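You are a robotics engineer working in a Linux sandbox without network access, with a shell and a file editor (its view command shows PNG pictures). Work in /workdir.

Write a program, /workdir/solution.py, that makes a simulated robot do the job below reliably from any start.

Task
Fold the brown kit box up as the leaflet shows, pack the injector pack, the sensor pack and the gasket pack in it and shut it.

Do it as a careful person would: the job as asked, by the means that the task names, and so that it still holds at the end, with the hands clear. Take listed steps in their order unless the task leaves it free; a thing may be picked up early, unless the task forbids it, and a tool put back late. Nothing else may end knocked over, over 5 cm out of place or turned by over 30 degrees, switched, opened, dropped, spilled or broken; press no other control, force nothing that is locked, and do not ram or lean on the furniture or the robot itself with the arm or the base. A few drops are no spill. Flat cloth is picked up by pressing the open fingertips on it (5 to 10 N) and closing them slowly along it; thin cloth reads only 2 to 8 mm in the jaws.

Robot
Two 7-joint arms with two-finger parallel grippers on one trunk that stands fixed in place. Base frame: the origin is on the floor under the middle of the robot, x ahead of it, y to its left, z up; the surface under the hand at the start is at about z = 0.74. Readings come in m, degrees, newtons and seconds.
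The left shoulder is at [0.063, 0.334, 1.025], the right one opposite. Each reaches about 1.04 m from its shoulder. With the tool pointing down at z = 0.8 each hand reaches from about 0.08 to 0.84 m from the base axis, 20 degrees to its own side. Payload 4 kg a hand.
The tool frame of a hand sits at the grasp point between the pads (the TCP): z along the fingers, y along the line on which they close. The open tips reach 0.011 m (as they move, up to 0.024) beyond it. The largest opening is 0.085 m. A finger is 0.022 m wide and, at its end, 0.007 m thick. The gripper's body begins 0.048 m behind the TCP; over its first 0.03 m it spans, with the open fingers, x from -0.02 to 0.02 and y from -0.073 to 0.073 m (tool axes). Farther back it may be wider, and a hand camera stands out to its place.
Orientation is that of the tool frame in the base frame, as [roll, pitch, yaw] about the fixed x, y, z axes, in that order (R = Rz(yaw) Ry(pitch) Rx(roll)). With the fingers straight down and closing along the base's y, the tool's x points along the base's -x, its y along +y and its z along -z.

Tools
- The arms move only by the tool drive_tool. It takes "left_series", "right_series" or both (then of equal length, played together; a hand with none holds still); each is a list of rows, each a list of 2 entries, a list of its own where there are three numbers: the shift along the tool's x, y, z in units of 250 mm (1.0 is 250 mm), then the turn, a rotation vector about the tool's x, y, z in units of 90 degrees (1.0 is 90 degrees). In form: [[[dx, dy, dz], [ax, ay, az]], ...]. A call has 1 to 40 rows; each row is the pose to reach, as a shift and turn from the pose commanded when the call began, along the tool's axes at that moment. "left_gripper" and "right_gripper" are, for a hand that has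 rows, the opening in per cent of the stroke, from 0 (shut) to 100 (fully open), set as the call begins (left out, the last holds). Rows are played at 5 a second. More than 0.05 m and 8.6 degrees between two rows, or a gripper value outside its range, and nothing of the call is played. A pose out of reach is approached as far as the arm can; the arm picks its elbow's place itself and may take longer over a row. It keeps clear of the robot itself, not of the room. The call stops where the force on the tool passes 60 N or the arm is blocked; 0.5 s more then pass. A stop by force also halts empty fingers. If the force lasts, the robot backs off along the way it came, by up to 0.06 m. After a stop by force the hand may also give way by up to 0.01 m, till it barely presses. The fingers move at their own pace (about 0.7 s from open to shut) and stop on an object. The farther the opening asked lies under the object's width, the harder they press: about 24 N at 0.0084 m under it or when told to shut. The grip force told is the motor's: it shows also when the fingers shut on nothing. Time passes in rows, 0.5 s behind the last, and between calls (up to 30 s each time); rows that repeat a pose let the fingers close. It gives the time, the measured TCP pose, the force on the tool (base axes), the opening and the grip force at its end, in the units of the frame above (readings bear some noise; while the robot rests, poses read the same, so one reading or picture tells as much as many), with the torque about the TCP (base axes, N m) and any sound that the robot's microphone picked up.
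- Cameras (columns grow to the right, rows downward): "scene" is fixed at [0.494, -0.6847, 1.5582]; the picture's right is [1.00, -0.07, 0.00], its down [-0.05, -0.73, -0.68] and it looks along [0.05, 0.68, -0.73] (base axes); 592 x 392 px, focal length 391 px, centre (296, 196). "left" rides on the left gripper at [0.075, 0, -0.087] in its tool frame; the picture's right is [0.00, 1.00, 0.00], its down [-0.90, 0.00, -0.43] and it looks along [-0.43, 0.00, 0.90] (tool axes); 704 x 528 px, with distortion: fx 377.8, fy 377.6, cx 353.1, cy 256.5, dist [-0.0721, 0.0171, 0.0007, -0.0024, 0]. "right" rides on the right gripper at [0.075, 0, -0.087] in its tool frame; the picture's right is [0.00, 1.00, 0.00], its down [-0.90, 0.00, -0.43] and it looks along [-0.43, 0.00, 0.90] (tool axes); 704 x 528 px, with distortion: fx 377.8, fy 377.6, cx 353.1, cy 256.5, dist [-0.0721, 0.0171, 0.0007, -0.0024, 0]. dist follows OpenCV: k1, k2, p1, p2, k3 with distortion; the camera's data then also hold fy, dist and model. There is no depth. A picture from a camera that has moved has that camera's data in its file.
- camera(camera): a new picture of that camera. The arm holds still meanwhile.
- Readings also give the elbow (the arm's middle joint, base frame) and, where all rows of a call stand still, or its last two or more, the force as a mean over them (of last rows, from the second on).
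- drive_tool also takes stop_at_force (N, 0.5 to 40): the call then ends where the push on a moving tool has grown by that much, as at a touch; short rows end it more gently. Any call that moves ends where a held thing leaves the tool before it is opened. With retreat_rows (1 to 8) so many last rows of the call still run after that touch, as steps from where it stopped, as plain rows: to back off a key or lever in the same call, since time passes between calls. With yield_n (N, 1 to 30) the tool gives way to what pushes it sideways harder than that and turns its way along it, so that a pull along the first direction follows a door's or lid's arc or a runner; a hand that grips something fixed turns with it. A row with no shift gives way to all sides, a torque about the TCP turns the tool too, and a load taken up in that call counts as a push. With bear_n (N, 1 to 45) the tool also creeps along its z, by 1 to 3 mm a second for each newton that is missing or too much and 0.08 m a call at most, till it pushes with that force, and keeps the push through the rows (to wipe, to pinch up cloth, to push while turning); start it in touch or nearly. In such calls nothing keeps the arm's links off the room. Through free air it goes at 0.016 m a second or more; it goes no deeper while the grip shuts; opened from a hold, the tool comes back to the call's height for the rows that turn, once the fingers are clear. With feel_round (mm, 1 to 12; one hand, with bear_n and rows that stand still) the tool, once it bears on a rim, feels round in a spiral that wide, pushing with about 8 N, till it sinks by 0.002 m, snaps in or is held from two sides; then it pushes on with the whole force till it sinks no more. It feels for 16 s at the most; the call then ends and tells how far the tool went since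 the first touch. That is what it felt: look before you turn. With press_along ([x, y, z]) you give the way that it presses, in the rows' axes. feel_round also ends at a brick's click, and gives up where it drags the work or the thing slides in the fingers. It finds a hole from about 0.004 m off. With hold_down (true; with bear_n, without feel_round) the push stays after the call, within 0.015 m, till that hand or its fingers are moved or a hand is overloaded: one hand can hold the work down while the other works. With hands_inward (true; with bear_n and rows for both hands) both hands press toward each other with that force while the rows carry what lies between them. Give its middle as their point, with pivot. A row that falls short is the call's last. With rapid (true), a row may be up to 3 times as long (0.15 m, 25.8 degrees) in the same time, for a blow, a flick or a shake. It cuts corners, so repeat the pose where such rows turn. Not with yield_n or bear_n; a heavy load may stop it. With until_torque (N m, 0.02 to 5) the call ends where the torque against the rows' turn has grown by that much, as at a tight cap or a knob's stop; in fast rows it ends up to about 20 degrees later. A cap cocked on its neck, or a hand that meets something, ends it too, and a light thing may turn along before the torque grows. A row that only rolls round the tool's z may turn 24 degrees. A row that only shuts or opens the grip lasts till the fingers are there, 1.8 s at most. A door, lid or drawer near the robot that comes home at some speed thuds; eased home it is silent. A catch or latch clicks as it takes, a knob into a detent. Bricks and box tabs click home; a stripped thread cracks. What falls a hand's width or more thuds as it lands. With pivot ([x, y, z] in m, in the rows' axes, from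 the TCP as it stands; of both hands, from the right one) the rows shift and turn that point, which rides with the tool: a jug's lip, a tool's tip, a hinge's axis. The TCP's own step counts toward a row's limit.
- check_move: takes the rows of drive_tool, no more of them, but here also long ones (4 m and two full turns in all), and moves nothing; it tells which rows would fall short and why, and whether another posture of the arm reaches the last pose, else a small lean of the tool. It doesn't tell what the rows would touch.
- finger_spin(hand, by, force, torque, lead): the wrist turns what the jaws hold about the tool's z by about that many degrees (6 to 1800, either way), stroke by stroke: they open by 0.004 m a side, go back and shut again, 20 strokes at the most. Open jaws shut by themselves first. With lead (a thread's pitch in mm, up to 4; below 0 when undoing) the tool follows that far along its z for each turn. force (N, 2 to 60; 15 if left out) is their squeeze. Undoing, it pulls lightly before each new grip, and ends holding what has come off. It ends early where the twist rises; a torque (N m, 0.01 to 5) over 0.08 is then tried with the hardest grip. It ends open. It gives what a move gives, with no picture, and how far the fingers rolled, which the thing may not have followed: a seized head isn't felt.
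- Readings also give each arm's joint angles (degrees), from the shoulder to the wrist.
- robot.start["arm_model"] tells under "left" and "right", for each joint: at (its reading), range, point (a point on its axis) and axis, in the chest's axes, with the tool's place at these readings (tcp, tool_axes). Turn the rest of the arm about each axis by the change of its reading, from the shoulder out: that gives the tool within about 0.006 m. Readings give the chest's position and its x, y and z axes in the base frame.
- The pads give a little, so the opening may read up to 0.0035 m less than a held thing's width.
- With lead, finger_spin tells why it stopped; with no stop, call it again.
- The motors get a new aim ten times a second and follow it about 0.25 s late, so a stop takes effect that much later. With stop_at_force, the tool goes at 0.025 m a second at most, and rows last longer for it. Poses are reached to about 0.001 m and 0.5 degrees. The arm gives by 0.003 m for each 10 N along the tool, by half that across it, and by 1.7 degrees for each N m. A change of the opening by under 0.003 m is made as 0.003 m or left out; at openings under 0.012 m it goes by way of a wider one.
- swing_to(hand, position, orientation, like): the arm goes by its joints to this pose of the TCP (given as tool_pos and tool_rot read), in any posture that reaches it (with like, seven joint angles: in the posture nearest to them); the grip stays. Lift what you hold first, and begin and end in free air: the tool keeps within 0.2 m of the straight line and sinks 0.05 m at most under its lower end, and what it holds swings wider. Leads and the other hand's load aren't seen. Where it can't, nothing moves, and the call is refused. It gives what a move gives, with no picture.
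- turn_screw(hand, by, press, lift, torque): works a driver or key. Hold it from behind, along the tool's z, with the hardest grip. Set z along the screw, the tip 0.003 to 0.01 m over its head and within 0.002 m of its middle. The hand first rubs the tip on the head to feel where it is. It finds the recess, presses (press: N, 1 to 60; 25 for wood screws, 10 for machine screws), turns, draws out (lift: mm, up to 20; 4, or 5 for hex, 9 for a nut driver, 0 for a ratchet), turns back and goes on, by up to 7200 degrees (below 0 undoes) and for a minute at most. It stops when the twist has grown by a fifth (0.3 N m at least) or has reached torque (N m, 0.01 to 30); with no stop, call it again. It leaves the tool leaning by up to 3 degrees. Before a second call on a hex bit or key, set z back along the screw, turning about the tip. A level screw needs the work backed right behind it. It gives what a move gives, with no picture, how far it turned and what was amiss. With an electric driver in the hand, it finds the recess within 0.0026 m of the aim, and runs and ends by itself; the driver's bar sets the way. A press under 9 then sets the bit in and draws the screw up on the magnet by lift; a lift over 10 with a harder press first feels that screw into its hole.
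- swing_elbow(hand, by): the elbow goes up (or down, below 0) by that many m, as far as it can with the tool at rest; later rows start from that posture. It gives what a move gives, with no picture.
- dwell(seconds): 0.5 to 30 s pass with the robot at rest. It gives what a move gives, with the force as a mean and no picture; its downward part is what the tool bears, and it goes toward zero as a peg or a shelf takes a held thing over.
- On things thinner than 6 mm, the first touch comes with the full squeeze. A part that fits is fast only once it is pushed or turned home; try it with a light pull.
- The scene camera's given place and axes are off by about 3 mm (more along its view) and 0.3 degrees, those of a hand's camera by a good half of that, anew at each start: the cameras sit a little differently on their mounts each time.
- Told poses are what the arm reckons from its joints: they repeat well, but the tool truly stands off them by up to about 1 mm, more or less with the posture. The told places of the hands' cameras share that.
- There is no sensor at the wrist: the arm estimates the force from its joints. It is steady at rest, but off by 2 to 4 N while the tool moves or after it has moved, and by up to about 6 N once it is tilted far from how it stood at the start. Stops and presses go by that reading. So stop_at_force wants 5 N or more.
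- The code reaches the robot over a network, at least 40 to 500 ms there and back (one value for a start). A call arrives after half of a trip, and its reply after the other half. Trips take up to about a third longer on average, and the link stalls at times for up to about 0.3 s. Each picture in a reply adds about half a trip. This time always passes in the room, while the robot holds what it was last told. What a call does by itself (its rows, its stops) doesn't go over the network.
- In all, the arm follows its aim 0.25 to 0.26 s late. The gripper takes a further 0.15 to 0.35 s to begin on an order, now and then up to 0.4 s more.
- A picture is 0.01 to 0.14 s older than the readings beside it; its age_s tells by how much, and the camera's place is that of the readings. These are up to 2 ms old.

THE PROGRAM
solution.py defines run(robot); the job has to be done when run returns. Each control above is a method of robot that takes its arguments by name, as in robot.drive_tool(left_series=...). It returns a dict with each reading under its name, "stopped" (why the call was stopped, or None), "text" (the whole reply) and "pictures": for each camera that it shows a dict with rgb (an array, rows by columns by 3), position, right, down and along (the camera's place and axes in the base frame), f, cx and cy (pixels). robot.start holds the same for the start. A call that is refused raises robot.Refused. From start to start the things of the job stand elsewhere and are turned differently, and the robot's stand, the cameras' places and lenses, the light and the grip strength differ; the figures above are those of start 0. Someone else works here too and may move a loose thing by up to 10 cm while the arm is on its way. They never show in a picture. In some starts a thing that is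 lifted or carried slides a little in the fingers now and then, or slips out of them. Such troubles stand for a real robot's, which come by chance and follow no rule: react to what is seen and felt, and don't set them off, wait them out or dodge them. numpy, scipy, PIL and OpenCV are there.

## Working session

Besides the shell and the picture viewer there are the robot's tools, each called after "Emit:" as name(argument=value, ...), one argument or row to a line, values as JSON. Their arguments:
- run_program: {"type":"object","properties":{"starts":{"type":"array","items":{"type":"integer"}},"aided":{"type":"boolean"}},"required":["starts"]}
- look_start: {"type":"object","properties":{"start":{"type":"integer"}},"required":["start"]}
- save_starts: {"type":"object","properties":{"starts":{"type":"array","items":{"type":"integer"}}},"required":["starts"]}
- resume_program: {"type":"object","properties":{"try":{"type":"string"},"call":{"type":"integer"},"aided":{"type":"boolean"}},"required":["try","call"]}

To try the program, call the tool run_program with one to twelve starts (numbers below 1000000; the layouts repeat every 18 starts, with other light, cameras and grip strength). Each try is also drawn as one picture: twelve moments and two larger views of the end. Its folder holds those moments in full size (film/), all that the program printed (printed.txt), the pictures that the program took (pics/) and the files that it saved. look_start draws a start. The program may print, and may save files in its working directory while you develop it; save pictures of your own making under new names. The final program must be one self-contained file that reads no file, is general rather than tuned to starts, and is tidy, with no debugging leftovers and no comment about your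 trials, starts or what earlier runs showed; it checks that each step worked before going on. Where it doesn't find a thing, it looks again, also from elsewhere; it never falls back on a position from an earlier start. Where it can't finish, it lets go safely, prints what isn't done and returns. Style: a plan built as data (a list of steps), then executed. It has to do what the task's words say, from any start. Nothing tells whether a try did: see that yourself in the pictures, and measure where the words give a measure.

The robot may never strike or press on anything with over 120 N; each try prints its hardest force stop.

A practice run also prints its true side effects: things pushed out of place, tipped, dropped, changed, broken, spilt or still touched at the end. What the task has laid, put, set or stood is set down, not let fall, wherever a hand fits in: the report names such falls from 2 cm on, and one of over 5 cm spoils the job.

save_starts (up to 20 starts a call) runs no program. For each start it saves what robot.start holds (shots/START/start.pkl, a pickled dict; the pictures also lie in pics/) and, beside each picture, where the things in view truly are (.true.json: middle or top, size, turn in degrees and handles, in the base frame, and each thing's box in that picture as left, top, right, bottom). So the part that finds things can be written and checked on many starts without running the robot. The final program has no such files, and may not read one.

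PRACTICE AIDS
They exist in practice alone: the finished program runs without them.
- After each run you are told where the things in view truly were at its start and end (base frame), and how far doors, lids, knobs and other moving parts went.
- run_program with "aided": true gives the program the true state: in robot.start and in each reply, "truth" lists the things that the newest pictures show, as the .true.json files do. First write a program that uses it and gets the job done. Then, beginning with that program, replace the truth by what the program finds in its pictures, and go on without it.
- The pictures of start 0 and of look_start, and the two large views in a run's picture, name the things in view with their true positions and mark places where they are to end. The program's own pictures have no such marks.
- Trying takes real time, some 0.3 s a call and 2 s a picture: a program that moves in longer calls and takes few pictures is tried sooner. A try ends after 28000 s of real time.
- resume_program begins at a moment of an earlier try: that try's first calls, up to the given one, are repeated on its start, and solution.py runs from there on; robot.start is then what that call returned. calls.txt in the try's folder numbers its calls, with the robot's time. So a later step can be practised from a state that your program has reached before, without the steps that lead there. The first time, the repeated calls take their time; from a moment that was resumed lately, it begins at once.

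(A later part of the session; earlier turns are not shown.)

```bash
cd /workdir && cat dev/vision.py
```

```text
# ---------------------------------------------------------------- the blank

def rectangle(length, half, end=None):
    return [(0, -half), (length, -(end or half)), (length, end or half), (0, half)]


def mirrored(outline, sign):
    return [(x, sign * y) for x, y in outline]


EAR = [(0, 51.5), (39.5, 51.5), (60, 41.5), (60, 3.2), (0, 3.2)]
WING = [(45.8, 56.3), (45.8, 138.3), (0, 157), (0, 7), (9.5, 8.8), (18.5, 13.3), (27.5, 22.3), (36.5, 35.3)]
SIDE_WALL = [(53, -83.5), (53, 83.5), (0, 83.5), (0, -83.5)]

# name: parent, a point of the crease on the parent, the way out from it, the outline, whether its first edge shows flutes.
# The box's x runs to the far side and its y to the front wall.
PANELS = {
    'base': (None, (-101.5, 0), 0, rectangle(203, 86.5), False),
    'far side': ('base', (203, 0), 0, SIDE_WALL, True),
    'near side': ('base', (0, 0), 180, SIDE_WALL, True),
    'far front ear': ('far side', (0, 83.5), 90, mirrored(EAR, -1), True),
    'far back ear': ('far side', (0, -83.5), -90, EAR, True),
    'near front ear': ('near side', (0, -83.5), -90, EAR, True),
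    'near back ear': ('near side', (0, 83.5), 90, mirrored(EAR, -1), True),
    'front wall': ('base', (101.5, 86.5), 90, rectangle(53.1, 103), False),
    'wall top': ('front wall', (53.1, 0), 0, rectangle(6.2, 101), False),
    'inner wall': ('wall top', (6.2, 0), 0, rectangle(52.7, 98.5, 96), False),
    'back wall': ('base', (101.5, -86.5), -90, rectangle(53.2, 103), False),
    'lid': ('back wall', (53.2, 0), 0, rectangle(163.3, 96.5), False),
    'far wing': ('lid', (0, 96.5), 90, mirrored(WING, -1), True),
    'near wing': ('lid', (0, -96.5), -90, WING, True),
    'flap': ('lid', (163.3, 0), 0, rectangle(47, 93, 80), False),
}
HINGES = list(PANELS)[1:]
PLACE = ['x', 'y', 'yaw']


def panel_frames(state):
    """Where each panel is, for a state that holds the box's place and the angle of each crease."""
    frames = {None: flat(*(state[k] for k in PLACE)) @ shift(z=CARD / 2)}
    for name, (parent, hinge, outward, _, _) in PANELS.items():
        frames[name] = frames[parent] @ shift(*hinge) @ turn('z', outward) @ turn('y', -state.get(name, 0))
    return frames


def prism(frame, outline, low, high):
    return np.array([(x, y, z, 1) for z in (low, high) for x, y in outline]) @ frame[:3].T


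def box_solids(frames):
    return [prism(frames[name], panel[3], -CARD / 2, CARD / 2) for name, panel in PANELS.items()]


# ---------------------------------------------------------------- the packs

Pack = namedtuple('Pack', 'size hue saturation spot')
PACKS = {
    'injector pack': Pack((90, 40, 27), (8, 29), 0.68, (-22, -49.5)),
    'sensor pack': Pack((65, 48, 26), (110, 170), 0.35, (-42, 17)),
    'gasket pack': Pack((75, 52, 20), (41, 65), 0.55, (44, 8)),
}


# ---------------------------------------------------------------- pictures

class View:
    """A picture of a hand's camera, freed of distortion."""
    ZOOM = 2

    def __init__(self, picture):
        lens = np.array([[picture['f'], 0, picture['cx']], [0, picture.get('fy', picture['f']), picture['cy']], [0, 0, 1]])
        rgb = cv2.undistort(picture['rgb'], lens, np.array(picture.get('dist', np.zeros(5)), float)).astype(np.float32)
        self.eye = np.multiply(picture['position'], 1000)
        self.matrix = lens @ np.array([picture['right'], picture['down'], picture['along']])
        rows, columns = np.indices(rgb.shape[:2])
        across, down = abs(columns - lens[0, 2]) / lens[0, 0], (rows - lens[1, 2]) / lens[1, 1]
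        self.clear = (down < 0.115) | (down < 0.5) & (across < 0.29) | (down < 0.3) & (across > 0.62)   # not behind the open fingers
        rays = np.dstack([columns, rows, np.ones_like(rows)]) @ np.linalg.inv(self.matrix).T
        self.ground = self.eye[:2] + rays[..., :2] * ((TABLE - self.eye[2]) / np.minimum(rays[..., 2:], -0.05))
        red, green, blue = cv2.split(rgb)
        self.hsv = cv2.cvtColor(cv2.GaussianBlur(rgb, (0, 0), 0.8) / 255, cv2.COLOR_RGB2HSV)
        self.warmth = (red - blue) / (red + blue + 20)
        self.shade = np.log(red + green + blue + 30)
        self.table = (abs(self.hsv[..., 0] - 207) < 22) & (self.hsv[..., 1] > 0.22) & (self.hsv[..., 2] > 0.15)
        self.card = (abs(self.hsv[..., 0] - 32) < 12) & (abs(self.hsv[..., 1] - 0.45) < 0.2)

    def pixels(self, points):
        p = (points - self.eye) @ self.matrix.T
        return p[:, :2] / np.maximum(p[:, 2:], 20)

    def weigh(self, evidence):
        """A finer map of how much each pixel speaks for the thing that is looked for, from -1 to 1."""
        return cv2.resize((np.clip(evidence, -1, 1) * self.clear).astype(np.float32), None, fx=self.ZOOM, fy=self.ZOOM)

    def outline(self, evidence, solids, margin=2):
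        """The part of the map round these convex solids, and the mask of what they cover in it."""
        hulls = [cv2.convexHull(np.int32(((self.pixels(s) + 0.5) * self.ZOOM - 0.5) * 16)) for s in solids]
        corners = np.vstack(hulls)[:, 0] // 16
        low, high = np.clip([corners.min(0) - margin, corners.max(0) + margin], [[0], [1]], np.subtract(evidence.shape[::-1], [[1], [0]]))
        part = evidence[low[1]:high[1], low[0]:high[0]]
        mask = np.zeros(part.shape, np.uint8)
        for hull in hulls:
            cv2.fillConvexPoly(mask, np.int32(hull - low * 16), 1, cv2.LINE_8, 4)
        return part, mask

    def cover(self, evidence, solids):
        part, mask = self.outline(evidence, solids)
        return cv2.mean(part, mask)[0] * cv2.countNonZero(mask) / self.ZOOM ** 2

    def contrast(self, evidence, solids):
        """How well the solids' outline follows a border in the map: 1 at best. Also the outline's length."""
        part, mask = self.outline(evidence, solids, 12)
        near, far = np.ones((5, 5), np.uint8), np.ones((15, 15), np.uint8)
        inside = part[(cv2.erode(mask, near) > cv2.erode(mask, far)) & (part != 0)]
        outside = part[(cv2.dilate(mask, far) > cv2.dilate(mask, near)) & (part != 0)]
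        return ((inside > 0).mean() - (outside > 0).mean(), inside.size) if inside.size and outside.size else (0.0, 0)

    def ripple(self, a, b):
        """How strongly the flutes of a cut edge show along the line from a to b."""
        x, y = self.pixels(np.linspace(a, b, int(np.linalg.norm(b - a)))).T.astype(np.float32)[:, None]
        wave = np.diff(cv2.remap(self.shade, x, y, cv2.INTER_LINEAR, borderMode=cv2.BORDER_REPLICATE)[0])
        return np.minimum(abs(wave), 0.2).sum()

    def bare(self, x, y, radius):
        """Whether nothing but table shows round this place."""
        near = np.linalg.norm(self.ground - [x, y], axis=2) < radius
        return near.sum() > 500 and not near[[0, -1]].any() and not near[:, [0, -1]].any() and (self.table & self.clear)[near].mean() > 0.97


def climb(score, state, names, steps):
    """Improves the named entries of a state in ever finer steps."""
    best = score(state)
    for step in steps:
        for _ in range(12):
            before = best
            for name in names:
                for sign in (1, -1):
                    trial = {**state, name: state[name] + sign * step * (0.3 if name == 'yaw' else 1)}
                    value = score(trial)
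                    if value > best + 0.5:
                        best, state = value, trial
                        break
            if best == before:
                break
    return state


def find_edge(views):
    """How far ahead the blue top of the table begins, or None."""
    bins = np.arange(150, 700, 2.0)
    blue, other = 0, 0
    for view in views:
        x, ahead = view.ground[..., 0], view.clear & (abs(view.ground[..., 1]) < 450)
        blue += np.histogram(x[ahead & view.table], bins)[0]
        other += np.histogram(x[ahead & ~view.table & ~view.card], bins)[0]
    share = np.convolve(blue, np.ones(8), 'valid') / (np.convolve(blue + other, np.ones(8), 'valid') + 50)
    rise = share[8:] - share[:-8]
    return bins[rise.argmax() + 8] - 2 if rise.max() > 0.5 else None


def card_evidence(view, edge):
    """Brown card against the blue table, or against the floor in front of it."""
    on_table = view.ground[..., 0] > edge + 4
    card, table = (np.median(view.warmth[on_table & view.clear & mask]) if (on_table & view.clear & mask).sum() > 300 else usual
                   for mask, usual in ((view.card, 0.23), (view.table, -0.3)))
    ground = np.where(on_table, table, table + 0.75 * (card - table))
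    return view.weigh((2 * view.warmth - card - ground) / (card - ground))


def find_box(views, edge, state, scanned=(), refined=()):
    """Fits the blank to the pictures: its place, and creases that are searched anew or only refined. None if it does not fit."""
    maps = [card_evidence(view, edge) for view in views]

    def score(trial):
        frames = panel_frames(trial)
        solids = box_solids(frames)
        rims = [prism(frames[name], panel[3][:2], 0, 0)[:2] for name, panel in PANELS.items()
                if panel[4] and abs(frames[name][2, 2]) < 0.7]
        return sum(view.cover(evidence, solids) + 12 * sum(view.ripple(*rim) for rim in rims) for view, evidence in zip(views, maps))

    state = climb(score, state, PLACE, (48, 24, 12, 6, 3, 1.5))
    for _ in range(2):
        for name in scanned:
            angles = np.arange(-50 if name.endswith('ear') else 0, 126, 2.0)
            state = max([state] + [{**state, name: a} for a in angles], key=score)
        state = climb(score, state, PLACE + [*dict.fromkeys([*scanned, *refined])], (3, 1.5, 0.7, 0.3))
    fits = np.array([view.contrast(evidence, box_solids(panel_frames(state))) for view, evidence in zip(views, maps)])
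    state['fit'] = fits[:, 0] @ fits[:, 1] / (fits[:, 1].sum() + 500)
    return state if state['fit'] > 0.6 else None


def find_pack(views, edge, pack):
    """The frame of a pack on the table or in the box, or None."""
    length, width, height = pack.size
    outline = [(x * length / 2, y * width / 2) for x in (-1, 1) for y in (-1, 1)]
    found = []
    for view in views:
        hue, saturation, value = cv2.split(view.hsv)
        mask = (hue > pack.hue[0]) & (hue < pack.hue[1]) & (saturation > pack.saturation) & (value > 0.1) & view.clear
        mask = cv2.morphologyEx(np.uint8(mask & (view.ground[..., 0] > edge - 20)), cv2.MORPH_CLOSE, np.ones((9, 9), np.uint8))
        for blob in cv2.findContours(mask, cv2.RETR_EXTERNAL, cv2.CHAIN_APPROX_NONE)[0]:
            hull = cv2.convexHull(blob)
            rim = view.ground[hull[:, 0, 1], hull[:, 0, 0]]
            rim = np.float32(rim + (view.eye[:2] - rim) * height / 2 / (view.eye[2] - TABLE))
            (x, y), sides, angle = cv2.minAreaRect(rim)
            if not 0.6 < sides[0] * sides[1] / (length * width) < 3:
                continue
            evidence = view.weigh(cv2.fillConvexPoly(np.zeros(mask.shape, np.uint8), hull, 2) - 1.0)

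            def score(s):
                return view.cover(evidence, [prism(flat(s['x'], s['y'], s['turn']), outline, 0, height)])

            for start in (angle, angle + 90):
                state = climb(score, {'x': x, 'y': y, 'turn': start}, ['x', 'y', 'turn'], (6, 3, 1.5, 0.7, 0.3))
                found.append((score(state) / (evidence.clip(0).sum() / view.ZOOM ** 2), flat(*state.values())))
    fit, frame = max(found, key=lambda f: f[0], default=(0, None))
    return frame if fit > 0.8 else None
```

```bash
cd /workdir && cat dev/steps.py
```

```text
# ---------------------------------------------------------------- the job

class Job:
    def __init__(self, robot):
        self.arms = Arms(robot)
        self.state = dict.fromkeys(HINGES, 0.0)
        self.locked = {'wall top', 'inner wall'}
        self.edge = None
        self.views = []
        self.packs = {}
        self.extra = 0.0

    @property
    def box(self):
        return flat(*(self.state[k] for k in PLACE))

    @property
    def height(self):
        """How high a hand has to be to pass over the box."""
        return max(110.0, np.vstack(box_solids(panel_frames(self.state)))[:, 2].max() - TABLE + 55)

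    def go(self, poses, then=None, gaps=None):
        """Takes the hands over the box to these poses, and on through those in then."""
        self.arms.move({h: self.arms.route(h, p, self.height) + (then or {}).get(h, []) for h, p in poses.items()}, gaps)

    def placed(self, frame):
        self.state.update(x=frame[0, 3], y=frame[1, 3], yaw=heading(frame))

    def in_box(self, frame):
        return (np.linalg.inv(self.box) @ frame)[:2, 3]

    def packed(self, name):
        return name in self.packs and 'front wall' in self.locked and (abs(self.in_box(self.packs[name])) < (80, 64)).all()

    # ------------------------------------------------------------ looking

    def take_views(self, poses):
        self.go({h: within_reach(h, p) for h, p in poses.items()}, gaps=dict.fromkeys(poses, 85))
        self.views = [self.arms.view(h) for h in poses]

    def note_packs(self, names=PACKS):
        seen = {name: find_pack(self.views, self.edge, PACKS[name]) for name in names}
        self.packs.update({name: frame for name, frame in seen.items() if frame is not None})
        return [name for name, frame in seen.items() if frame is not None]

    def overviews(self):
        """Takes pictures of the whole table from one place after another."""
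        for x, y, lean in ((500, 280, 25), (400, 200, 15), (580, 380, 30), (420, 430, 15)):
            self.take_views({h: hand_at(x, y * SIDE[h], TABLE + 430, -lean) for h in HANDS})
            yield

    def survey(self):
        """Brings the arms into a good posture and finds the table's edge, the blank and the packs."""
        arms = self.arms
        arms.move({h: [within_reach(h, arms.raised(h, 360))] for h in HANDS})
        for hand in sorted(HANDS, key=lambda h: -SIDE[h] * arms.aim[h][1, 3]):
            arms.swing(hand, hand_at(500, 280 * SIDE[hand], TABLE + 430, -25))
        for _ in self.overviews():
            self.edge = self.edge or find_edge(self.views)
            if self.edge:
                self.note_packs()
                if 'x' in self.state or self.search():
                    if len(self.packs) == len(PACKS):
                        return
        if 'x' not in self.state:
            raise Failed('the blank was not found')

    def search(self):
        """Looks for the box wherever card shows in the newest pictures."""
        card = np.vstack([v.ground[v.card & v.clear & (abs(v.ground[..., 0] - self.edge - 250) < 250)] for v in self.views])
        if len(card) < 1000:
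            return False
        x, y = np.median(card, axis=0)
        fits = [find_box(self.views, self.edge, {**self.state, 'x': x, 'y': y + 60, 'yaw': yaw}) for yaw in (-35, 0, 35)]
        fits = [fit for fit in fits if fit]
        if fits:
            self.state = max(fits, key=lambda fit: fit['fit'])
        return bool(fits)

    def look(self, creases=()):
        """Finds the box again from above, and measures the named creases anew."""
        for attempt, (u, v) in enumerate(((20, 125), (-10, 160), (20, 125))):
            if attempt == 2 and not any(self.search() for _ in self.overviews()):
                break
            frame = flat(self.state['x'], self.state['y'], 0)
            self.take_views({h: frame @ hand_at(u, v * SIDE[h], 280) for h in HANDS})
            free = [name for name in HINGES if name not in self.locked]
            state = find_box(self.views, self.edge, self.state, [name for name in free if name in creases or attempt],
                             [name for name in free if abs(self.state[name]) > 4])
            if state:
                moved = apart(self.box, flat(*(state[k] for k in PLACE)))[0] > 45
                self.state = state
                if state['x'] - self.edge < 135:
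                    self.edge = find_edge(self.views) or self.edge
                self.note_packs()
                return self.look(creases) if moved else None
        raise Failed('the box was not found')

    # ------------------------------------------------------------ moving the box

    def edge_in_box(self, v):
        """Where the table's front edge crosses the box's frame, at v along it."""
        return (self.edge - self.box[0, 3] - self.box[0, 1] * v) / self.box[0, 0]

    def pin(self, spot, height):
        """The shut hand with its lowest edge this high over the flat card. spot: u, v, lean, side, spin."""
        pose = hand_at(*spot[:2], CARD + height, *spot[2:])
        return self.box @ shift(z=abs(pose[2, 0]) * PAD + abs(pose[2, 1]) * 6.5) @ pose

    def bring(self, inset, y):
        """Brings the box square to the table, with its middle inset from the edge. Packs in the way are set aside first."""
        for _ in range(6):
            for name in PACKS:
                if name in self.packs and not self.packed(name) and self.in_the_way(*self.packs[name][:2, 3]):
                    self.set_aside(name)
                    self.look()
            goal = flat(self.edge + inset, y, 0)
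            off, turned = abs(goal - self.box)[:2, 3], abs(self.state['yaw'])
            if off[0] < max(5, inset / 15) and off[1] < 15 and turned < 2.2:
                return
            if 'front wall' in self.locked:
                self.carry(goal)
            elif inset < 110 and (off[0] > 110 or off[1] > 90 or turned > 8):
                self.slide(shift(135 - inset) @ goal)
            else:
                self.slide(goal)
            self.look()
        raise Failed('the box would not stay in its place')

    def slide(self, goal):
        """Drags the blank with the fingertips of both hands."""
        box, spots = self.box, {'left': 30, 'right': -230}
        distance, angle = apart(box, goal)
        shares = np.linspace(0, 1, int(max(distance / 15, angle / 2.5)) + 2)

        def finger(hand, share, z):
            way = ((goal - box) @ [10, spots[hand], 0, 1])[:3]
            far = np.linalg.norm(way) + 1e-6
            lead = share * way / far * min(4 + 0.09 * far, 16, far)   # the arms give and the fingers creep
            return shift(*lead) @ between(box, goal, share) @ hand_at(10, spots[hand], z, side=10 * SIDE[hand])

        self.go({h: finger(h, 0, 12) for h in HANDS}, gaps=dict.fromkeys(HANDS, 0))
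        path = [(0, 3), (0, 0.5)] + [(share, 0.5) for share in shares] + [(1, 0.5), (1, 4.5), (1, 20)]
        self.arms.move({h: [finger(h, *p) for p in path] for h in HANDS})
        self.placed(goal)

    def over_front(self, z):
        return self.box @ hand_at(0, 83.4, z)

    def take_front(self):
        """The left hand grips the double front wall."""
        self.go({'left': self.over_front(64)}, gaps={'left': 32})
        self.arms.move({'left': [self.over_front(32)]}, stop_at_force=GENTLE)
        self.arms.move({}, {'left': 0})
        if not 6 < self.arms.gap('left') < 13:
            raise Failed('the front wall was missed')

    def leave_front(self):
        self.arms.move({'left': [self.over_front(32)] * 4 + [self.over_front(100)]}, {'left': 32})

    def carry(self, goal):
        self.take_front()
        self.placed(goal)
        self.arms.move({'left': [self.over_front(32)]}, step=20)
        self.leave_front()

    # ------------------------------------------------------------ folding

    def fold(self, panel, hand, hinge, outward, length, angle, most, pin, lean=(22, 22), depth=(17, 11), side=0, spin=180,
             across=0, beyond=None, seesaw=False, press=9, firm=0, hold=3, links=(), back=None):
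        """Folds a panel over by angle, so that it springs back to where it belongs. One hand pins the blank; the other gets
        under the panel's rim, beyond the table's edge or while the blank is tipped over that edge, and follows its arc."""
        arms, other = self.arms, OTHER[hand]
        angle = min(angle + self.extra, most)
        if beyond:
            hinge = (self.edge_in_box(hinge[1] + sin(outward) * (length + sum(w for w, _ in links))) - beyond, hinge[1])
        frame = self.box @ shift(*hinge, CARD / 2) @ turn('z', outward)
        point = (-PAD * cos(spin), -9 * sin(spin))

        def finger(a, inward=0.0, base=np.eye(4), tilt=0.0):
            now, deep = np.interp(a, (45, angle), lean), np.interp(a, (60, 110), depth)
            left = a
            for width, limit in links:
                base, left = base @ turn('y', -min(left, limit)) @ shift(width), max(0.0, left - limit)
            rim = base @ turn('y', -left) @ np.array([length, 0, -CARD / 2, 1])
            slope = max(a + tilt, 90 - now)
            return frame @ hand_at(rim[0] - deep * cos(slope) - inward, across * np.interp(a, (25, 70), (0, 1)),
                                   rim[2] - deep * sin(slope), now, side, spin, point=point)

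        first = max(0.0, self.state[panel] - 20) if not links else 0.0
        if seesaw and first < 22:
            pivot = self.edge_in_box(pin[1])

            def tipped(t):
                return self.box @ shift(pivot) @ turn('y', -t) @ shift(-pivot)

            def astride(z, t=0.0):
                return tipped(t) @ hand_at(min(pivot + 30, -25), pin[1], z, side=30 * SIDE[other], spin=90 * SIDE[hand], gap=85)

            def kept_up(t):
                rise = (hinge[0] + length - pivot) * sin(10) - (hinge[0] - pivot) * sin(t)
                return np.degrees(np.arcsin(rise / length)) - t

            def under(t, inward):
                return finger(kept_up(t), inward, np.linalg.inv(frame) @ tipped(t) @ np.linalg.inv(self.box) @ frame, t)

            self.go({other: astride(18), hand: under(10, -22)},
                    {other: [astride(8), astride(2)] + [astride(-2, t) for t in (0, 3.3, 6.7, 10)]}, {other: 85, hand: 0})
            tilts = [10, *np.linspace(10, 0, 8)]
            arms.move({hand: [under(10, -8)] + [under(t, 2) for t in tilts], other: [astride(-4, t) for t in [10, *tilts]]})
            first, path = kept_up(0), []
        else:
            spot = (*pin, 0, 30 * SIDE[other], 90 * SIDE[other]) if seesaw else pin
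            self.go({other: self.pin(spot, 12), hand: finger(first, -25)},
                    {other: [self.pin(spot, z) for z in (2, -press / 2, -press)]}, dict.fromkeys(HANDS, 0))
            path = [finger(first, -8), finger(first)]
        self.mark('set')
        sweep = np.linspace(first, angle, int((angle - first) / 9) + 2)
        arms.move({hand: path + [finger(a, np.interp(a, (30, 70), (2.5, 0))) for a in sweep]})
        arms.firm({hand: finger(angle)}, firm)
        arms.wait(hold)
        self.mark('folded')
        way = [finger(a) for a in np.linspace(angle, back or 0.55 * angle - 15, 6)[1:]]
        way.append(shift(*frame[:3, :3] @ [12, 0, 25]) @ way[-1])
        arms.move({hand: way + [shift(z=50) @ way[-1]], other: [arms.aim[other]] * 7 + [shift(z=20) @ arms.aim[other], arms.raised(other, 110)]})
        self.state[panel] = 0.6 * (links[0][1] if links else angle) - 3
        if links:
            self.state.update({'wall top': 56.0, 'inner wall': 23.0})

    def turn_ears(self, left, right, angle=155):
        """Turns two diagonal ears in. Each hand grips one, so that they hold the box between them."""
        arms, ears = self.arms, {'left': left, 'right': right}
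        angle = min(angle + self.extra, 168)

        def grip(hand, a, up=34):
            far, front = (1 if ears[hand].startswith('far') else -1), SIDE[hand]
            side = self.state['far side' if far > 0 else 'near side']
            return (self.box @ shift(101.5 * far, 83.5 * front, CARD / 2) @ turn('y', (90 - side) * far) @ turn('z', a * far * front)
                    @ hand_at(0, 36 * front, up, spin=-90 * far * front))

        start = {h: self.state[ears[h]] for h in HANDS}
        self.go({h: grip(h, start[h], 60) for h in HANDS}, gaps=dict.fromkeys(HANDS, 36))
        arms.move({h: [grip(h, start[h])] for h in HANDS}, stop_at_force=GENTLE)
        arms.move({}, dict.fromkeys(HANDS, 0))
        self.mark('shut')
        if not all(1.5 < arms.gap(h) < 6 for h in HANDS):
            raise Failed('an ear was missed')
        arms.move({h: [grip(h, a) for a in np.linspace(start[h], angle, 24)] for h in HANDS})
        arms.wait(3)
        self.mark('folded')
        arms.move({h: [grip(h, a) for a in np.linspace(angle, 90, 10)] for h in HANDS})
        arms.move({h: [grip(h, 90)] * 3 + [grip(h, 90, 90)] for h in HANDS}, dict.fromkeys(HANDS, 22))
        self.state.update({left: 87.0, right: 87.0})

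    def roll_front(self):
        """Raises the front wall with one finger, rolls the inner wall over the ears with the other and presses its tabs home."""
        arms, front = self.arms, min(self.state['front wall'] - 3, 78)

        def astride(height, gap, off=0.0, lean=0.0, wall=90):
            """The hand over the front wall, with the outer fingertip at this height of the wall's outer face."""
            return (self.box @ shift(0, 86.5, CARD / 2) @ turn('x', wall - 90)
                    @ hand_at(0, CARD / 2 + off, height - CARD / 2, side=lean, gap=gap, point=(0, -gap / 2)))

        spot = (10, -45, 0, -25, -90)
        pin = [self.pin(spot, -7)]
        self.go({'right': self.pin(spot, 12), 'left': astride(80, 46, 7, 15, front)},
                {'right': [self.pin(spot, 2), self.pin(spot, -4)] + pin, 'left': [astride(44, 46, 7, 15, front)]}, {'left': 46, 'right': 0})
        self.mark('set')
        arms.move({'left': [astride(44, 46, np.interp(a, (front, front + 12), (7, -1)), 15, a) for a in np.linspace(front, 90, 8)]
                   + [astride(37, 46, 0, 12), astride(31, 46, 0, 8)]})
        self.mark('down')
        arms.move({'left': [astride(z, 32, 0, 6) for z in (31, 30, 26, 22)], 'right': pin}, {'left': 32})
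        arms.move({'left': [astride(z, 24, 0, 2) for z in (22, 21, 17, 14)], 'right': pin}, {'left': 24})
        self.mark('24')
        arms.move({'left': [astride(12, 22, 0, -2), astride(10, 22, 0, -4)], 'right': pin})
        arms.move({'left': [astride(10, 22, 0, -4)] * 3, 'right': pin}, {'left': 0})
        self.mark('shut')
        for lean in (6, -4) * 6:
            if arms.gap('left') < 10.5:
                break
            arms.move({'left': [astride(12, arms.gap('left'), 2, lean)] * 3, 'right': pin})
            self.mark('rock')
        arms.move({'left': [astride(12, 9)] * 2, 'right': pin})
        arms.wait(2)
        arms.move({'left': [astride(12, 9)] * 4 + [astride(70, 9)], 'right': pin * 6 + [shift(z=20) @ pin[0], arms.raised('right', 120)]}, {'left': 24})
        self.mark('open')
        top = [self.box @ hand_at(0, 83.4, z, spin=90) for z in (70, 54, 50, 46, 46, 42, 42, 42, 50, 60, 90)]
        self.go({'left': top[0]}, {'left': top[1:]}, {'left': 0})
        self.state.update({'front wall': 90.0, 'wall top': 90.0, 'inner wall': 90.0})

    def lock_front(self):
        """From here on the front wall, the sides and the front ears hold one another square."""
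        names = ['front wall', 'far side', 'near side', 'far front ear', 'near front ear']
        self.state.update(dict.fromkeys(names, 90.0))
        self.locked.update(names)

    def break_back(self, lever=93, angle=50):
        """Starts the back wall's crease from the side and close to it, so that the lid's crease stays stiff."""
        arms, spot = self.arms, (0, -35, 0, 30, 90)

        def finger(a, inward=0.0):
            return self.box @ hand_at(-96.5 + 17 * sin(25) + inward, -86.5 - lever * cos(a), lever * sin(a) - 17 * cos(25), -25, point=(PAD, 0))

        self.go({'left': self.pin(spot, 12), 'right': finger(0, -25)}, {'left': [self.pin(spot, z) for z in (2, -5, -10)]}, dict.fromkeys(HANDS, 0))
        arms.move({'right': [finger(0, -8), finger(0)] + [finger(a, 2.5) for a in np.linspace(0, angle, 8)]})
        self.mark('folded')
        arms.move({'right': [finger(a) for a in np.linspace(angle, 5, 4)] + [finger(5, -25), shift(z=100) @ finger(5, -25)],
                   'left': [arms.aim['left']] * 5 + [shift(z=20) @ arms.aim['left'], arms.raised('left', 130)]})
        self.state['back wall'] = 12.0

    def on_lid(self, back, lid, lever, off=0.0):
        """The right fingertips on the outside of the lid, this far from the lid's own crease."""
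        a = back + lid
        v = 86.5 + 53.2 * cos(back) + lever * cos(a) + (CARD / 2 + off) * sin(a)
        z = CARD / 2 + 53.2 * sin(back) + lever * sin(a) - (CARD / 2 + off) * cos(a)
        return self.box @ turn('z', -90) @ hand_at(v, 0, z, np.interp(a, (10, 30, 70, 90), (35, 45, 45, 35)), point=(-PAD, 0))

    def on_wall(self, sign, off, z, gap=0):
        """Fingertips against the outside of the front (1) or back (-1) wall."""
        return self.box @ turn('z', 90 * sign) @ hand_at(87.8 + off, 0, z, 30, gap=gap, point=(-PAD, 0))

    def on_flap(self, rise, flap, off=0.0, lever=27):
        """The left fingertips on the tuck flap, with the lid this many degrees above level."""
        slope = rise - flap
        v = -86.5 + 163.3 * cos(rise) + lever * cos(slope) - (CARD / 2 + off) * sin(slope)
        z = 54.5 + 163.3 * sin(rise) + lever * sin(slope) + (CARD / 2 + off) * cos(slope)
        return self.box @ turn('z', 90) @ hand_at(v, 0, z, 25, point=(-PAD, 0))

    def lift_back(self):
        """The right hand scoops up the lid, slides down it and pushes the back wall upright."""
        lid, low = self.on_lid, max(5.5, self.state['back wall'] - 14)
        self.go({'right': lid(low, 0, 235)}, gaps={'right': 0})
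        self.arms.move({'right': [lid(low + a, 0, lever) for a, lever in ((0, 170), (3.5, 167), (6.5, 160))]
                        + [lid(a, 0, 148) for a in np.linspace(low + 10, 70, 8)] + [lid(70, 0, lever) for lever in (110, 70, 35)]
                        + [lid(a, 0, 35) for a in (77, 84, 90)]})
        self.mark('up')

    def raise_back(self):
        arms, lid = self.arms, self.on_lid
        self.take_front()
        self.lift_back()
        arms.firm({'right': lid(90, 0, 35)})
        self.mark('firm')
        arms.wait(2)
        arms.move({'right': [lid(a, 0, lever) for a, lever in ((75, 35), (60, 70), (50, 140), (20, 150), (15, 245))]})
        self.state['back wall'] = 32.0
        arms.move({'right': [arms.raised('right', self.height)]})
        self.leave_front()

    def shut(self, rise=27, tuck=106):
        """Lowers the lid with the wings inside the box, bends the flap in behind the front wall and presses the lid home."""
        arms, lid, wall, flap = self.arms, self.on_lid, self.on_wall, self.on_flap
        rest = self.state['flap']
        self.go({'left': wall(1, 10, 40, 60)}, {'left': [wall(1, 0.5, 40, 60)]}, {'left': 60})
        self.lift_back()
        arms.move({'right': [lid(90, a, 35) for a in np.linspace(0, 90 - rise, 12)]})
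        arms.firm({'right': lid(90, 90 - rise, 35)}, 1)
        self.mark('lid')
        arms.move({'left': [wall(1, 45, 40), shift(z=90) @ wall(1, 45, 40)] + [flap(rise, rest, off) for off in (40, 8, -4)]}, {'left': 0})
        self.mark('flap')
        arms.move({'right': [lid(90, 90 - rise, 35, 12), wall(-1, 30, 80), wall(-1, 30, 42), wall(-1, 2, 42)]})
        self.mark('back')
        shares = np.linspace(0, 1, 7)
        arms.move({'left': [flap(rise - 2, rest + t * (tuck - rest), -4) for t in shares], 'right': [wall(-1, 2 - 6 * t, 42) for t in shares]})
        arms.firm({'left': flap(rise - 2, tuck), 'right': wall(-1, 0, 42)})
        self.mark('push')
        lag = arms.aim['left'] @ np.linalg.inv(flap(rise - 2, tuck))
        arms.move({'left': [lag @ flap(a, tuck) for a in np.linspace(rise - 2, 13.5, 6)]})
        self.mark('in')
        arms.move({'left': [flap(13.5, tuck, 5), flap(13.5, tuck, 25)], 'right': [wall(-1, 0, 42)]})

        def press(a, off=0.0):
            return self.box @ shift(0, -86.5, 54.5) @ turn('x', a) @ hand_at(0, 145, CARD / 2 + off, spin=90)

        arms.move({'left': [shift(z=60) @ arms.aim['left'], press(15, 25)] + [press(a) for a in np.linspace(15, -0.7, 7)]})
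        arms.wait(3)
        self.mark('shut')
        arms.move({'left': [press(0, 3), press(0, 80)], 'right': [wall(-1, 10, 42), wall(-1, 20, 130)]})
        self.state.update({'back wall': 88.0, 'lid': 93.0, 'flap': 86.0})
        arms.wait(5)

    # ------------------------------------------------------------ the packs

    def in_the_way(self, x, y):
        return x < self.edge + 335 and -335 < y < 420 or (abs(self.in_box(flat(x, y, 0)) - (0, -75)) < (205, 325)).all() and 'front wall' not in self.locked

    def grasp_for(self, hand, name):
        """The grasp on a pack, with the hand leaning no more than the arm's reach asks for. Also its lean in the pack's frame."""
        frame, (_, width, height) = self.packs[name], PACKS[name].size
        if frame[:2, 0] @ (frame[:2, 3] - SHOULDER[:2] * [1, SIDE[hand]]) < 0:
            frame = frame @ turn('z', 180)
        leans = sorted(((lean, side) for lean in range(0, 36, 5) for side in range(-24, 25, 4)), key=lambda l: l[0] + 3 * abs(l[1]))
        for lean, side in leans:
            pose = frame @ hand_at(0, 0, max(7.0, height - 17) + PAD * sin(lean), -lean, side, gap=width)
            if REACH[0] < np.linalg.norm(arm_span(hand, shift(z=50) @ pose)) < REACH[1]:
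                return pose, hand_at(0, 0, max(7.0, height - 17) + PAD * sin(lean), -lean, gap=width)
        raise Failed(f'the {name} is out of reach')

    def pick(self, name):
        """Takes a pack after a close look at it. Returns the hand, and the tool's pose in the pack's frame."""
        arms, width = self.arms, PACKS[name].size[1]
        for attempt in range(4):
            if (attempt or name not in self.packs) and not any(self.note_packs([name]) for _ in self.overviews()):
                break
            hand = 'left' if self.packs[name][1, 3] > self.state['y'] - 120 else 'right'
            aside = hand_at(self.edge + 150, 380 * SIDE[OTHER[hand]], TABLE + 280)
            hover = within_reach(hand, shift(z=100) @ self.grasp_for(hand, name)[0])
            arms.move({hand: arms.route(hand, hover, 260), OTHER[hand]: arms.route(OTHER[hand], aside, 260)}, {hand: 85})
            self.views = [arms.view(hand)]
            if not self.note_packs([name]):
                continue
            pose, held = self.grasp_for(hand, name)
            arms.move({hand: [shift(z=50) @ pose, shift(z=25) @ pose]}, {hand: min(85, width + 26)})
            arms.move({hand: [pose]}, stop_at_force=GENTLE)
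            arms.move({hand: [pose] * 3}, {hand: width - 6})
            self.mark('held')
            if abs(arms.gap(hand) - width + 1) < 3:
                arms.move({hand: [shift(z=12) @ pose]}, holding=True)
                return hand, held
            arms.move({hand: [pose] * 3 + [shift(z=50) @ pose]}, {hand: 85})
        raise Failed(f'the {name} could not be taken')

    def put(self, hand, name, pose, room):
        """Lowers the held pack the last bit and lets it go."""
        arms, width = self.arms, PACKS[name].size[1]
        if arms.gap(hand) < width - 4:
            raise Failed(f'the {name} slipped out')
        arms.move({hand: [pose]}, holding=True, stop_at_force=GENTLE)
        self.mark('down')
        arms.move({hand: [pose] * 3 + [shift(z=10) @ pose, within_reach(hand, shift(z=80) @ pose)]}, {hand: width + room})

    def set_aside(self, name):
        arms, at = self.arms, self.packs[name][:2, 3]
        spots = [(self.edge + x, y) for x in range(70, 320, 30) for y in (*range(450, 620, 25), *range(-380, -560, -25))]
        spots = sorted((s for s in spots if not self.in_the_way(*s) and s[1] * at[1] > 0), key=lambda s: np.linalg.norm(s - at))
        spot = next((s for _ in self.overviews() for s in spots if any(view.bare(*s, 68) for view in self.views)), None)
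        if spot is None:
            raise Failed(f'there is no room for the {name}')
        hand, held = self.pick(name)
        place = flat(*spot, 0)
        arms.move({hand: [shift(z=24) @ arms.aim[hand], shift(z=36) @ place @ held, shift(z=10) @ place @ held]}, step=30, holding=True)
        self.put(hand, name, place @ held, 20)
        self.packs[name] = place

    def pack(self, name):
        arms = self.arms
        hand, held = self.pick(name)
        pose = self.box @ shift(*PACKS[name].spot, CARD) @ held
        lane = self.box @ shift(PACKS[name].spot[0], 190, 0) @ held if hand == 'left' else self.box @ shift(200, -40, 0) @ held
        arms.move({hand: [shift(z=24) @ arms.aim[hand]] + self.lane(hand, lane) + [shift(z=64) @ lane, shift(z=62) @ pose, shift(z=30) @ pose]}, step=30, holding=True)
        self.put(hand, name, pose, 7)
        del self.packs[name]

    def lane(self, hand, end):
        """A low way beside the box, from where the hand is."""
        corner = end.copy()
        corner[1, 3] = self.arms.aim[hand][1, 3]
        return [shift(z=36) @ corner, shift(z=36) @ end]

    # ------------------------------------------------------------ running the plan

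    def mark(self, tag):
        pass

    def let_go(self):
        """Frees both hands from whatever they touch and lifts them clear."""
        arms = self.arms
        for _ in range(3):
            try:
                arms.move({h: [arms.aim[h]] * 3 for h in HANDS}, {h: min(85, arms.gap(h) + 16) if arms.gap(h) > 1.5 else 0 for h in HANDS})
                arms.move({h: [within_reach(h, arms.aim[h] @ shift(z=-70))] for h in HANDS}, step=15)
                arms.move({h: [within_reach(h, arms.raised(h, 260))] for h in HANDS})
                return
            except Failed:
                pass

    def lacking(self, step):
        """What is not yet as the step should leave it."""
        return [name for name, window in step.wanted.items()
                if not (self.packed(name) if name in PACKS else window[0] <= self.state[name] <= window[1])]

    def carry_out(self, step):
        self.extra, trouble = 0.0, None
        for _ in range(4):
            try:
                if trouble:
                    self.look(HINGES)
                if step.station:
                    self.bring(*step.station)
                step.action(self, **step.how)
                if step.wanted:
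                    self.look([*step.wanted, *step.moves])
                lacking = self.lacking(step)
                if not lacking:
                    return
                short = [step.wanted[name][0] + 3 - self.state[name] for name in lacking if name in HINGES]
                self.extra += np.clip(max(short, default=0) / 0.6, 0, 12)
                trouble = None
                print(f'{step.title}: not yet right: {", ".join(lacking)}')
            except Failed as failure:
                trouble = failure
                print(f'{step.title}: {failure}')
                self.let_go()
        raise Failed(step.title)
```

```bash
cd /workdir && cat dev/plan.py dev/real.py dev/seq.py dev/vt.py dev/grid.py; cat /tmp/t1.py | head -60
```

```text
# ---------------------------------------------------------------- the plan

# station: where the box has to lie (its middle's distance from the table's edge, and y). wanted: the range that each
# crease has to rest in afterwards, or a pack that has to lie in the box. moves: other creases that the step disturbs.
Step = namedtuple('Step', 'title action station wanted how moves', defaults=(None, {}, {}, ()))
FAR_STATION, NEAR_STATION, END_STATION, BACK_STATION, PACK_STATION = (48, 120), (120, 150), (55, 70), (55, 110), (150, 90)
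GENTLE = 12

PLAN = [
    Step('find the things', Job.survey),
    Step('look at the blank', Job.look),
    Step('fold the far side up', Job.fold, FAR_STATION, {'far side': (85, 97)},
         dict(panel='far side', hand='left', hinge=(101.5, 35), outward=0, length=53, angle=149, most=154, pin=(0, -45),
              side=30, spin=0, seesaw=True, firm=3, hold=5), ('far front ear', 'far back ear')),
    Step('crease the far wing', Job.fold, FAR_STATION, {'far wing': (87, 108)},
         dict(panel='far wing', hand='right', hinge=(96.5, -245), outward=0, length=45.8, angle=166, most=174, pin=(0, -180),
              lean=(22, 8), depth=(17, 8), side=-30, spin=0, seesaw=True)),
    Step('fold the near side up', Job.fold, NEAR_STATION, {'near side': (85, 97)},
         dict(panel='near side', hand='right', hinge=(-101.5, -30), outward=180, length=53, angle=151, most=156,
              pin=(-20, 45, 10, 30), side=20, press=11, firm=3, hold=5), ('near front ear', 'near back ear')),
    Step('crease the near wing', Job.fold, NEAR_STATION, {'near wing': (87, 108)},
         dict(panel='near wing', hand='right', hinge=(-96.5, -225), outward=180, length=45.8, angle=170, most=176,
              pin=(10, -175, 10, 30), lean=(22, 8), depth=(17, 8))),
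    Step('turn two ears in', Job.turn_ears, NEAR_STATION, {'near front ear': (76, 100), 'far back ear': (76, 104)},
         dict(left='near front ear', right='far back ear')),
    Step('turn the other ears in', Job.turn_ears, NEAR_STATION, {'far front ear': (76, 100), 'near back ear': (76, 104)},
         dict(left='far front ear', right='near back ear')),
    Step('crease the tuck flap', Job.fold, END_STATION, {'flap': (44, 78)},
         dict(panel='flap', hand='right', hinge=(0, -303), outward=-90, length=47, angle=108, most=135, pin=(10, -185, 0, 30, 90),
              lean=(40, 25), depth=(14, 11), spin=90, across=60, beyond=19)),
    Step('fold the front wall up', Job.fold, END_STATION, {'front wall': (36, 80)},
         dict(panel='front wall', hand='left', hinge=(0, 86.5), outward=90, length=51.7, angle=225, most=225,
              pin=(10, -20, 0, -30, -90), lean=(40, 0), depth=(14, 14), spin=-90, across=-50, beyond=22,
              links=((53.1, 90), (6.2, 97)), back=150)),
    Step('roll the inner wall in', Job.roll_front, None, {'front wall': (84, 96)}),
    Step('take the front as locked', Job.lock_front),
    Step('start the back wall', Job.break_back, BACK_STATION, {'back wall': (0, 60)}),
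    Step('fold the back wall up', Job.raise_back, PACK_STATION, {'back wall': (10, 92)}),
    *[Step(f'pack the {name}', Job.pack, PACK_STATION, {name: None}, dict(name=name)) for name in PACKS],
    Step('shut the lid', Job.shut, PACK_STATION, {'back wall': (82, 96), 'lid': (84, 100)}),
]


def run(robot):
    job = Job(robot)
    for number, step in enumerate(PLAN):
        try:
            job.carry_out(step)
        except (Failed, robot.Refused) as failure:
            job.let_go()
            print(f'Stopped ({failure}). Not done:', '; '.join(s.title for s in PLAN[number:]))
            return
    print('The box is folded, packed and shut.')


import pickle
np.set_printoptions(precision=1,suppress=True,linewidth=200)
short=lambda k:''.join(w[0] for w in k.split()).upper()
PIV={'lid flap':(0,-303),'lid':(0,-139.7),'back wall':(0,-86.5),'front wall':(0,86.5)}
class J(Job):
    def __init__(s,r,edge=None):
        super().__init__(r); s.r=r; s.edge=edge; s.T={}; s.take(r.start); s.arms.note=s.note; s.n=0; s.shots=[]
        s.box=s.true_box()
    def take(s,r):
        s.vis={t['name'].replace('brown kit box','').strip():t for t in r.get('truth',[])}; s.T.update(s.vis)
    def note(s):
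        r=s.arms.now; s.take(r)
        for l in r['text'].split('\n'):
            if 'passed its limit' in l: print(l); raise Failed('force')
            if l.strip() and not any(k in l for k in ('mean force','time:','_tool_','_wrist_','_moment','_finger_','_joint a','_elbow','chest','stops so far','joints allow')): print('  !',l[:230])
    def true_box(s):
        t=s.T['']; c=np.array(t['centre'])*1000; yaw=(t['yaw']%360)-180
        if 'left side' in s.vis and 'right side' in s.vis:
            d=np.subtract(s.vis['left side']['pivot'],s.vis['right side']['pivot']); y2=np.degrees(np.arctan2(d[1],d[0]))
            yaw=np.clip(y2,yaw-.5,yaw+.5)
        return flat(c[0],c[1],yaw)
    def cam(s,h):
        r=s.r.camera(camera=h); s.take(r); p=r['pictures'][h]
        ok,buf=cv2.imencode('.png',p['rgb'][:,:,::-1])
        s.shots.append(dict(p,rgb=buf,truth=r.get('truth'),hand=h,gap=s.arms.gap(h) if h in HANDS else 0)); pickle.dump(s.shots,open('shots.pkl','wb'))
    def look(s,hs=HANDS):
        P={'left':s.box@hand_at(20,120,270),'right':s.box@hand_at(20,-130,290)}
        s.arms.move({h:s.arms.route(h,P[h]) for h in HANDS},gaps={h:85 for h in HANDS})
        V={}
        for h in hs: s.cam(h); V.update(s.vis)
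        s.vis=V; s.mark('look'); s.box=s.true_box()
    def mark(s,tag):
        s.take(s.arms.now) if tag!='look' else 0
        if getattr(s,'watch',0) and tag!='look': s.cam('scene')
        n=s.arms.now; b=s.true_box(); B=s.box[:3,:3].T
        print(f'{tag:6s} t={n["time"]:.0f}',' '.join(f'{short(k)}={t["now"]:.0f}' for k,t in sorted(s.vis.items()) if abs(t.get('now',0))>1 and short(k) not in getattr(s,'hide',())),'box',(np.linalg.inv(s.box)@b)[:2,3],f'{heading(b)-heading(s.box):.1f} tilt {s.T[""]["tilt"]}',*[f'{h[0]}{np.round(B@n[h+"_wrist_force"]).astype(int)}' for h in HANDS if tag not in('look','left')])
    def home(s):
        for h,y in(('left',330),('right',-250)):
            p=hand_at(520,y,1000)
            s.arms.now=s.r.swing_to(hand=h,position=list(p[:3,3]/1000),orientation=list(Rotation.from_matrix(p[:3,:3]).as_euler('xyz',degrees=True)),like=[0,30,0,85,0,70,0])
            s.arms.aim[h]=s.arms.pose(h); print(h,s.arms.now[h+'_joint angles'],s.arms.now['time'])
    def pack(s,h,name,size,spot,height):
        t=s.T[name]; print(t); c=np.array(t['centre'])*1000
        p=flat(c[0],c[1],(t['yaw']+90)%180-90)
        s.arms.move({h:s.arms.route(h,p@hand_at(-20,0,130),200),OTHER[h]:[s.arms.raised(OTHER[h],220),s.box@hand_at(0,-SIDE[h]*330,230)]},gaps={h:85}); s.cam(h)
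        t=s.T[name]; c=np.array(t['centre'])*1000; p=flat(c[0],c[1],(t['yaw']+90)%180-90)
        low=s.pick(h,p,size); s.cam(h); s.put(h,spot,size,low,height); s.cam(h)
        t=s.T[name]; print((np.linalg.inv(s.box)@np.r_[np.array(t['centre'])*1000,1])[:3],t['yaw'])
SEQ=[
 lambda j: j.slide(48,120),
 lambda j: j.crease('left',(101.5,35),0,53,149,5,(0,-45),side=30,spin=0,seesaw=True,firm=3),
 lambda j: j.crease('right',(96.5,-245),0,45.8,168,3,(0,-180),side=-30,spin=0,seesaw=True,lean=(22,8),depth=(17,8)),
 lambda j: j.slide(120,150),
 lambda j: j.crease('right',(-101.5,-30),180,53,151,5,(-20,45,10,30),side=20,firm=3,press=11),
 lambda j: j.crease('right',(-96.5,-225),180,45.8,170,3,(10,-175,10,30),side=0,lean=(22,8),depth=(17,8)),
 lambda j: j.ears({'left':-1,'right':1}),
 lambda j: j.ears({'left':1,'right':-1}),
 lambda j: j.slide(55,70),
 lambda j: j.crease('right',(j.edge_in_box(-340)-19,-303),-90,47,108,3,(10,-185,0,30,90),lean=(40,25),depth=(14,11),across=60,spin=90),
 lambda j: j.crease('left',(j.edge_in_box(200)-22,86.5),90,51.7,225,3,(10,-20,0,-30,-90),lean=(40,0),depth=(14,14),across=-50,spin=-90,links=((53.1,90),(6.2,97)),back=150),
 lambda j: j.roll(),
 lambda j: j.seat(),
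 lambda j: j.crack(),
 lambda j: j.carry(150,80),
 lambda j: j.stand_back(),
 lambda j: j.pack('left','injector pack',(90,40,27),(-22,-49.5),110),
 lambda j: j.pack('left','sensor pack',(65,48,26),(-42,17),110),
 lambda j: j.pack('right','gasket pack',(75,52,20),(44,8),210),
 lambda j: j.close(),
 lambda j: j.close2(),
]
import pickle,time,sys,glob
exec(open('/workdir/dev/base.py').read()); exec(open('/workdir/dev/vision.py').read())
np.set_printoptions(precision=1,suppress=True,linewidth=200)
def nm(t): return t['name'].replace('brown kit box','').strip().replace('left','far').replace('right','near').replace('lid wing','wing').replace('lid flap','flap')
def load(run):
    S=pickle.load(open(glob.glob(f'/workdir/runs/{run}*/shots.pkl')[0],'rb'))
    for s in S: s['rgb']=cv2.imdecode(s['rgb'],1)[:,:,::-1].copy()
    return S
def tstate(ts,st=None):
    st=dict(st or {h:0.0 for h in HINGES})
    for t in ts:
        n=nm(t)
        if n=='': st.update(x=t['centre'][0]*1000,y=t['centre'][1]*1000,yaw=t['yaw']%360-180)
        elif 'now' in t: st[n]=t['now']
    return st
def draw(v,st,z=2):
    im=cv2.resize(v.rgb[:,:,::-1].astype(np.uint8),None,fx=z,fy=z,interpolation=cv2.INTER_CUBIC)
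    F=panel_frames(st)
    for n,p in PANELS.items():
        q=v.pixels(prism(F[n],p[3],0,0)[:len(p[3])])
        cv2.polylines(im,[np.int32(((q+.5)*z-.5)*16)],True,(0,0,255),1,cv2.LINE_AA,4)
    return im
import cv2,glob,numpy as np,sys
f=sorted(glob.glob(f'/workdir/runs/{sys.argv[1]}*/pics/*_{sys.argv[2]}.png'))
print([x.split('/')[-1] for x in f])
if len(sys.argv)>3: f=[f[int(i)] for i in sys.argv[3:]]
im=[cv2.resize(cv2.imread(x),(704,528)) for x in f]
if len(im)%2 and len(im)>1: im.append(im[0]*0)
g=im[0] if len(im)==1 else np.vstack([np.hstack(im[i:i+2]) for i in range(0,len(im),2)])
cv2.imwrite('/tmp/v.png',(255*(g/255)**0.8).astype(np.uint8))
exec(open('/workdir/dev/vt.py').read())
S=load('019'); st=None
for i in range(0,len(S),2):
    st=tstate(S[i]['truth']+S[i+1]['truth'],st)
    V=[View(s) for s in S[i:i+2]]
    for v in V: v.weigh(card_evidence(v,352))
    names=PLACE+[h for h in HINGES if abs(st[h])>3]
    rng=np.random.default_rng(i); s0={k:v+(rng.normal()*(1 if k=='yaw' else 4) if k in names else 0) for k,v in st.items()}
    t=time.time(); r=climb(lambda s:box_score(V,s),s0,names)
    print(i,f'{time.time()-t:.1f}s',' '.join(f'{"".join(w[0] for w in k.split())}{r[k]-st[k]:+.1f}' for k in names))
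    if i==16: cv2.imwrite('/tmp/v.png',np.vstack([draw(v,r)[:660] for v in V]))
```

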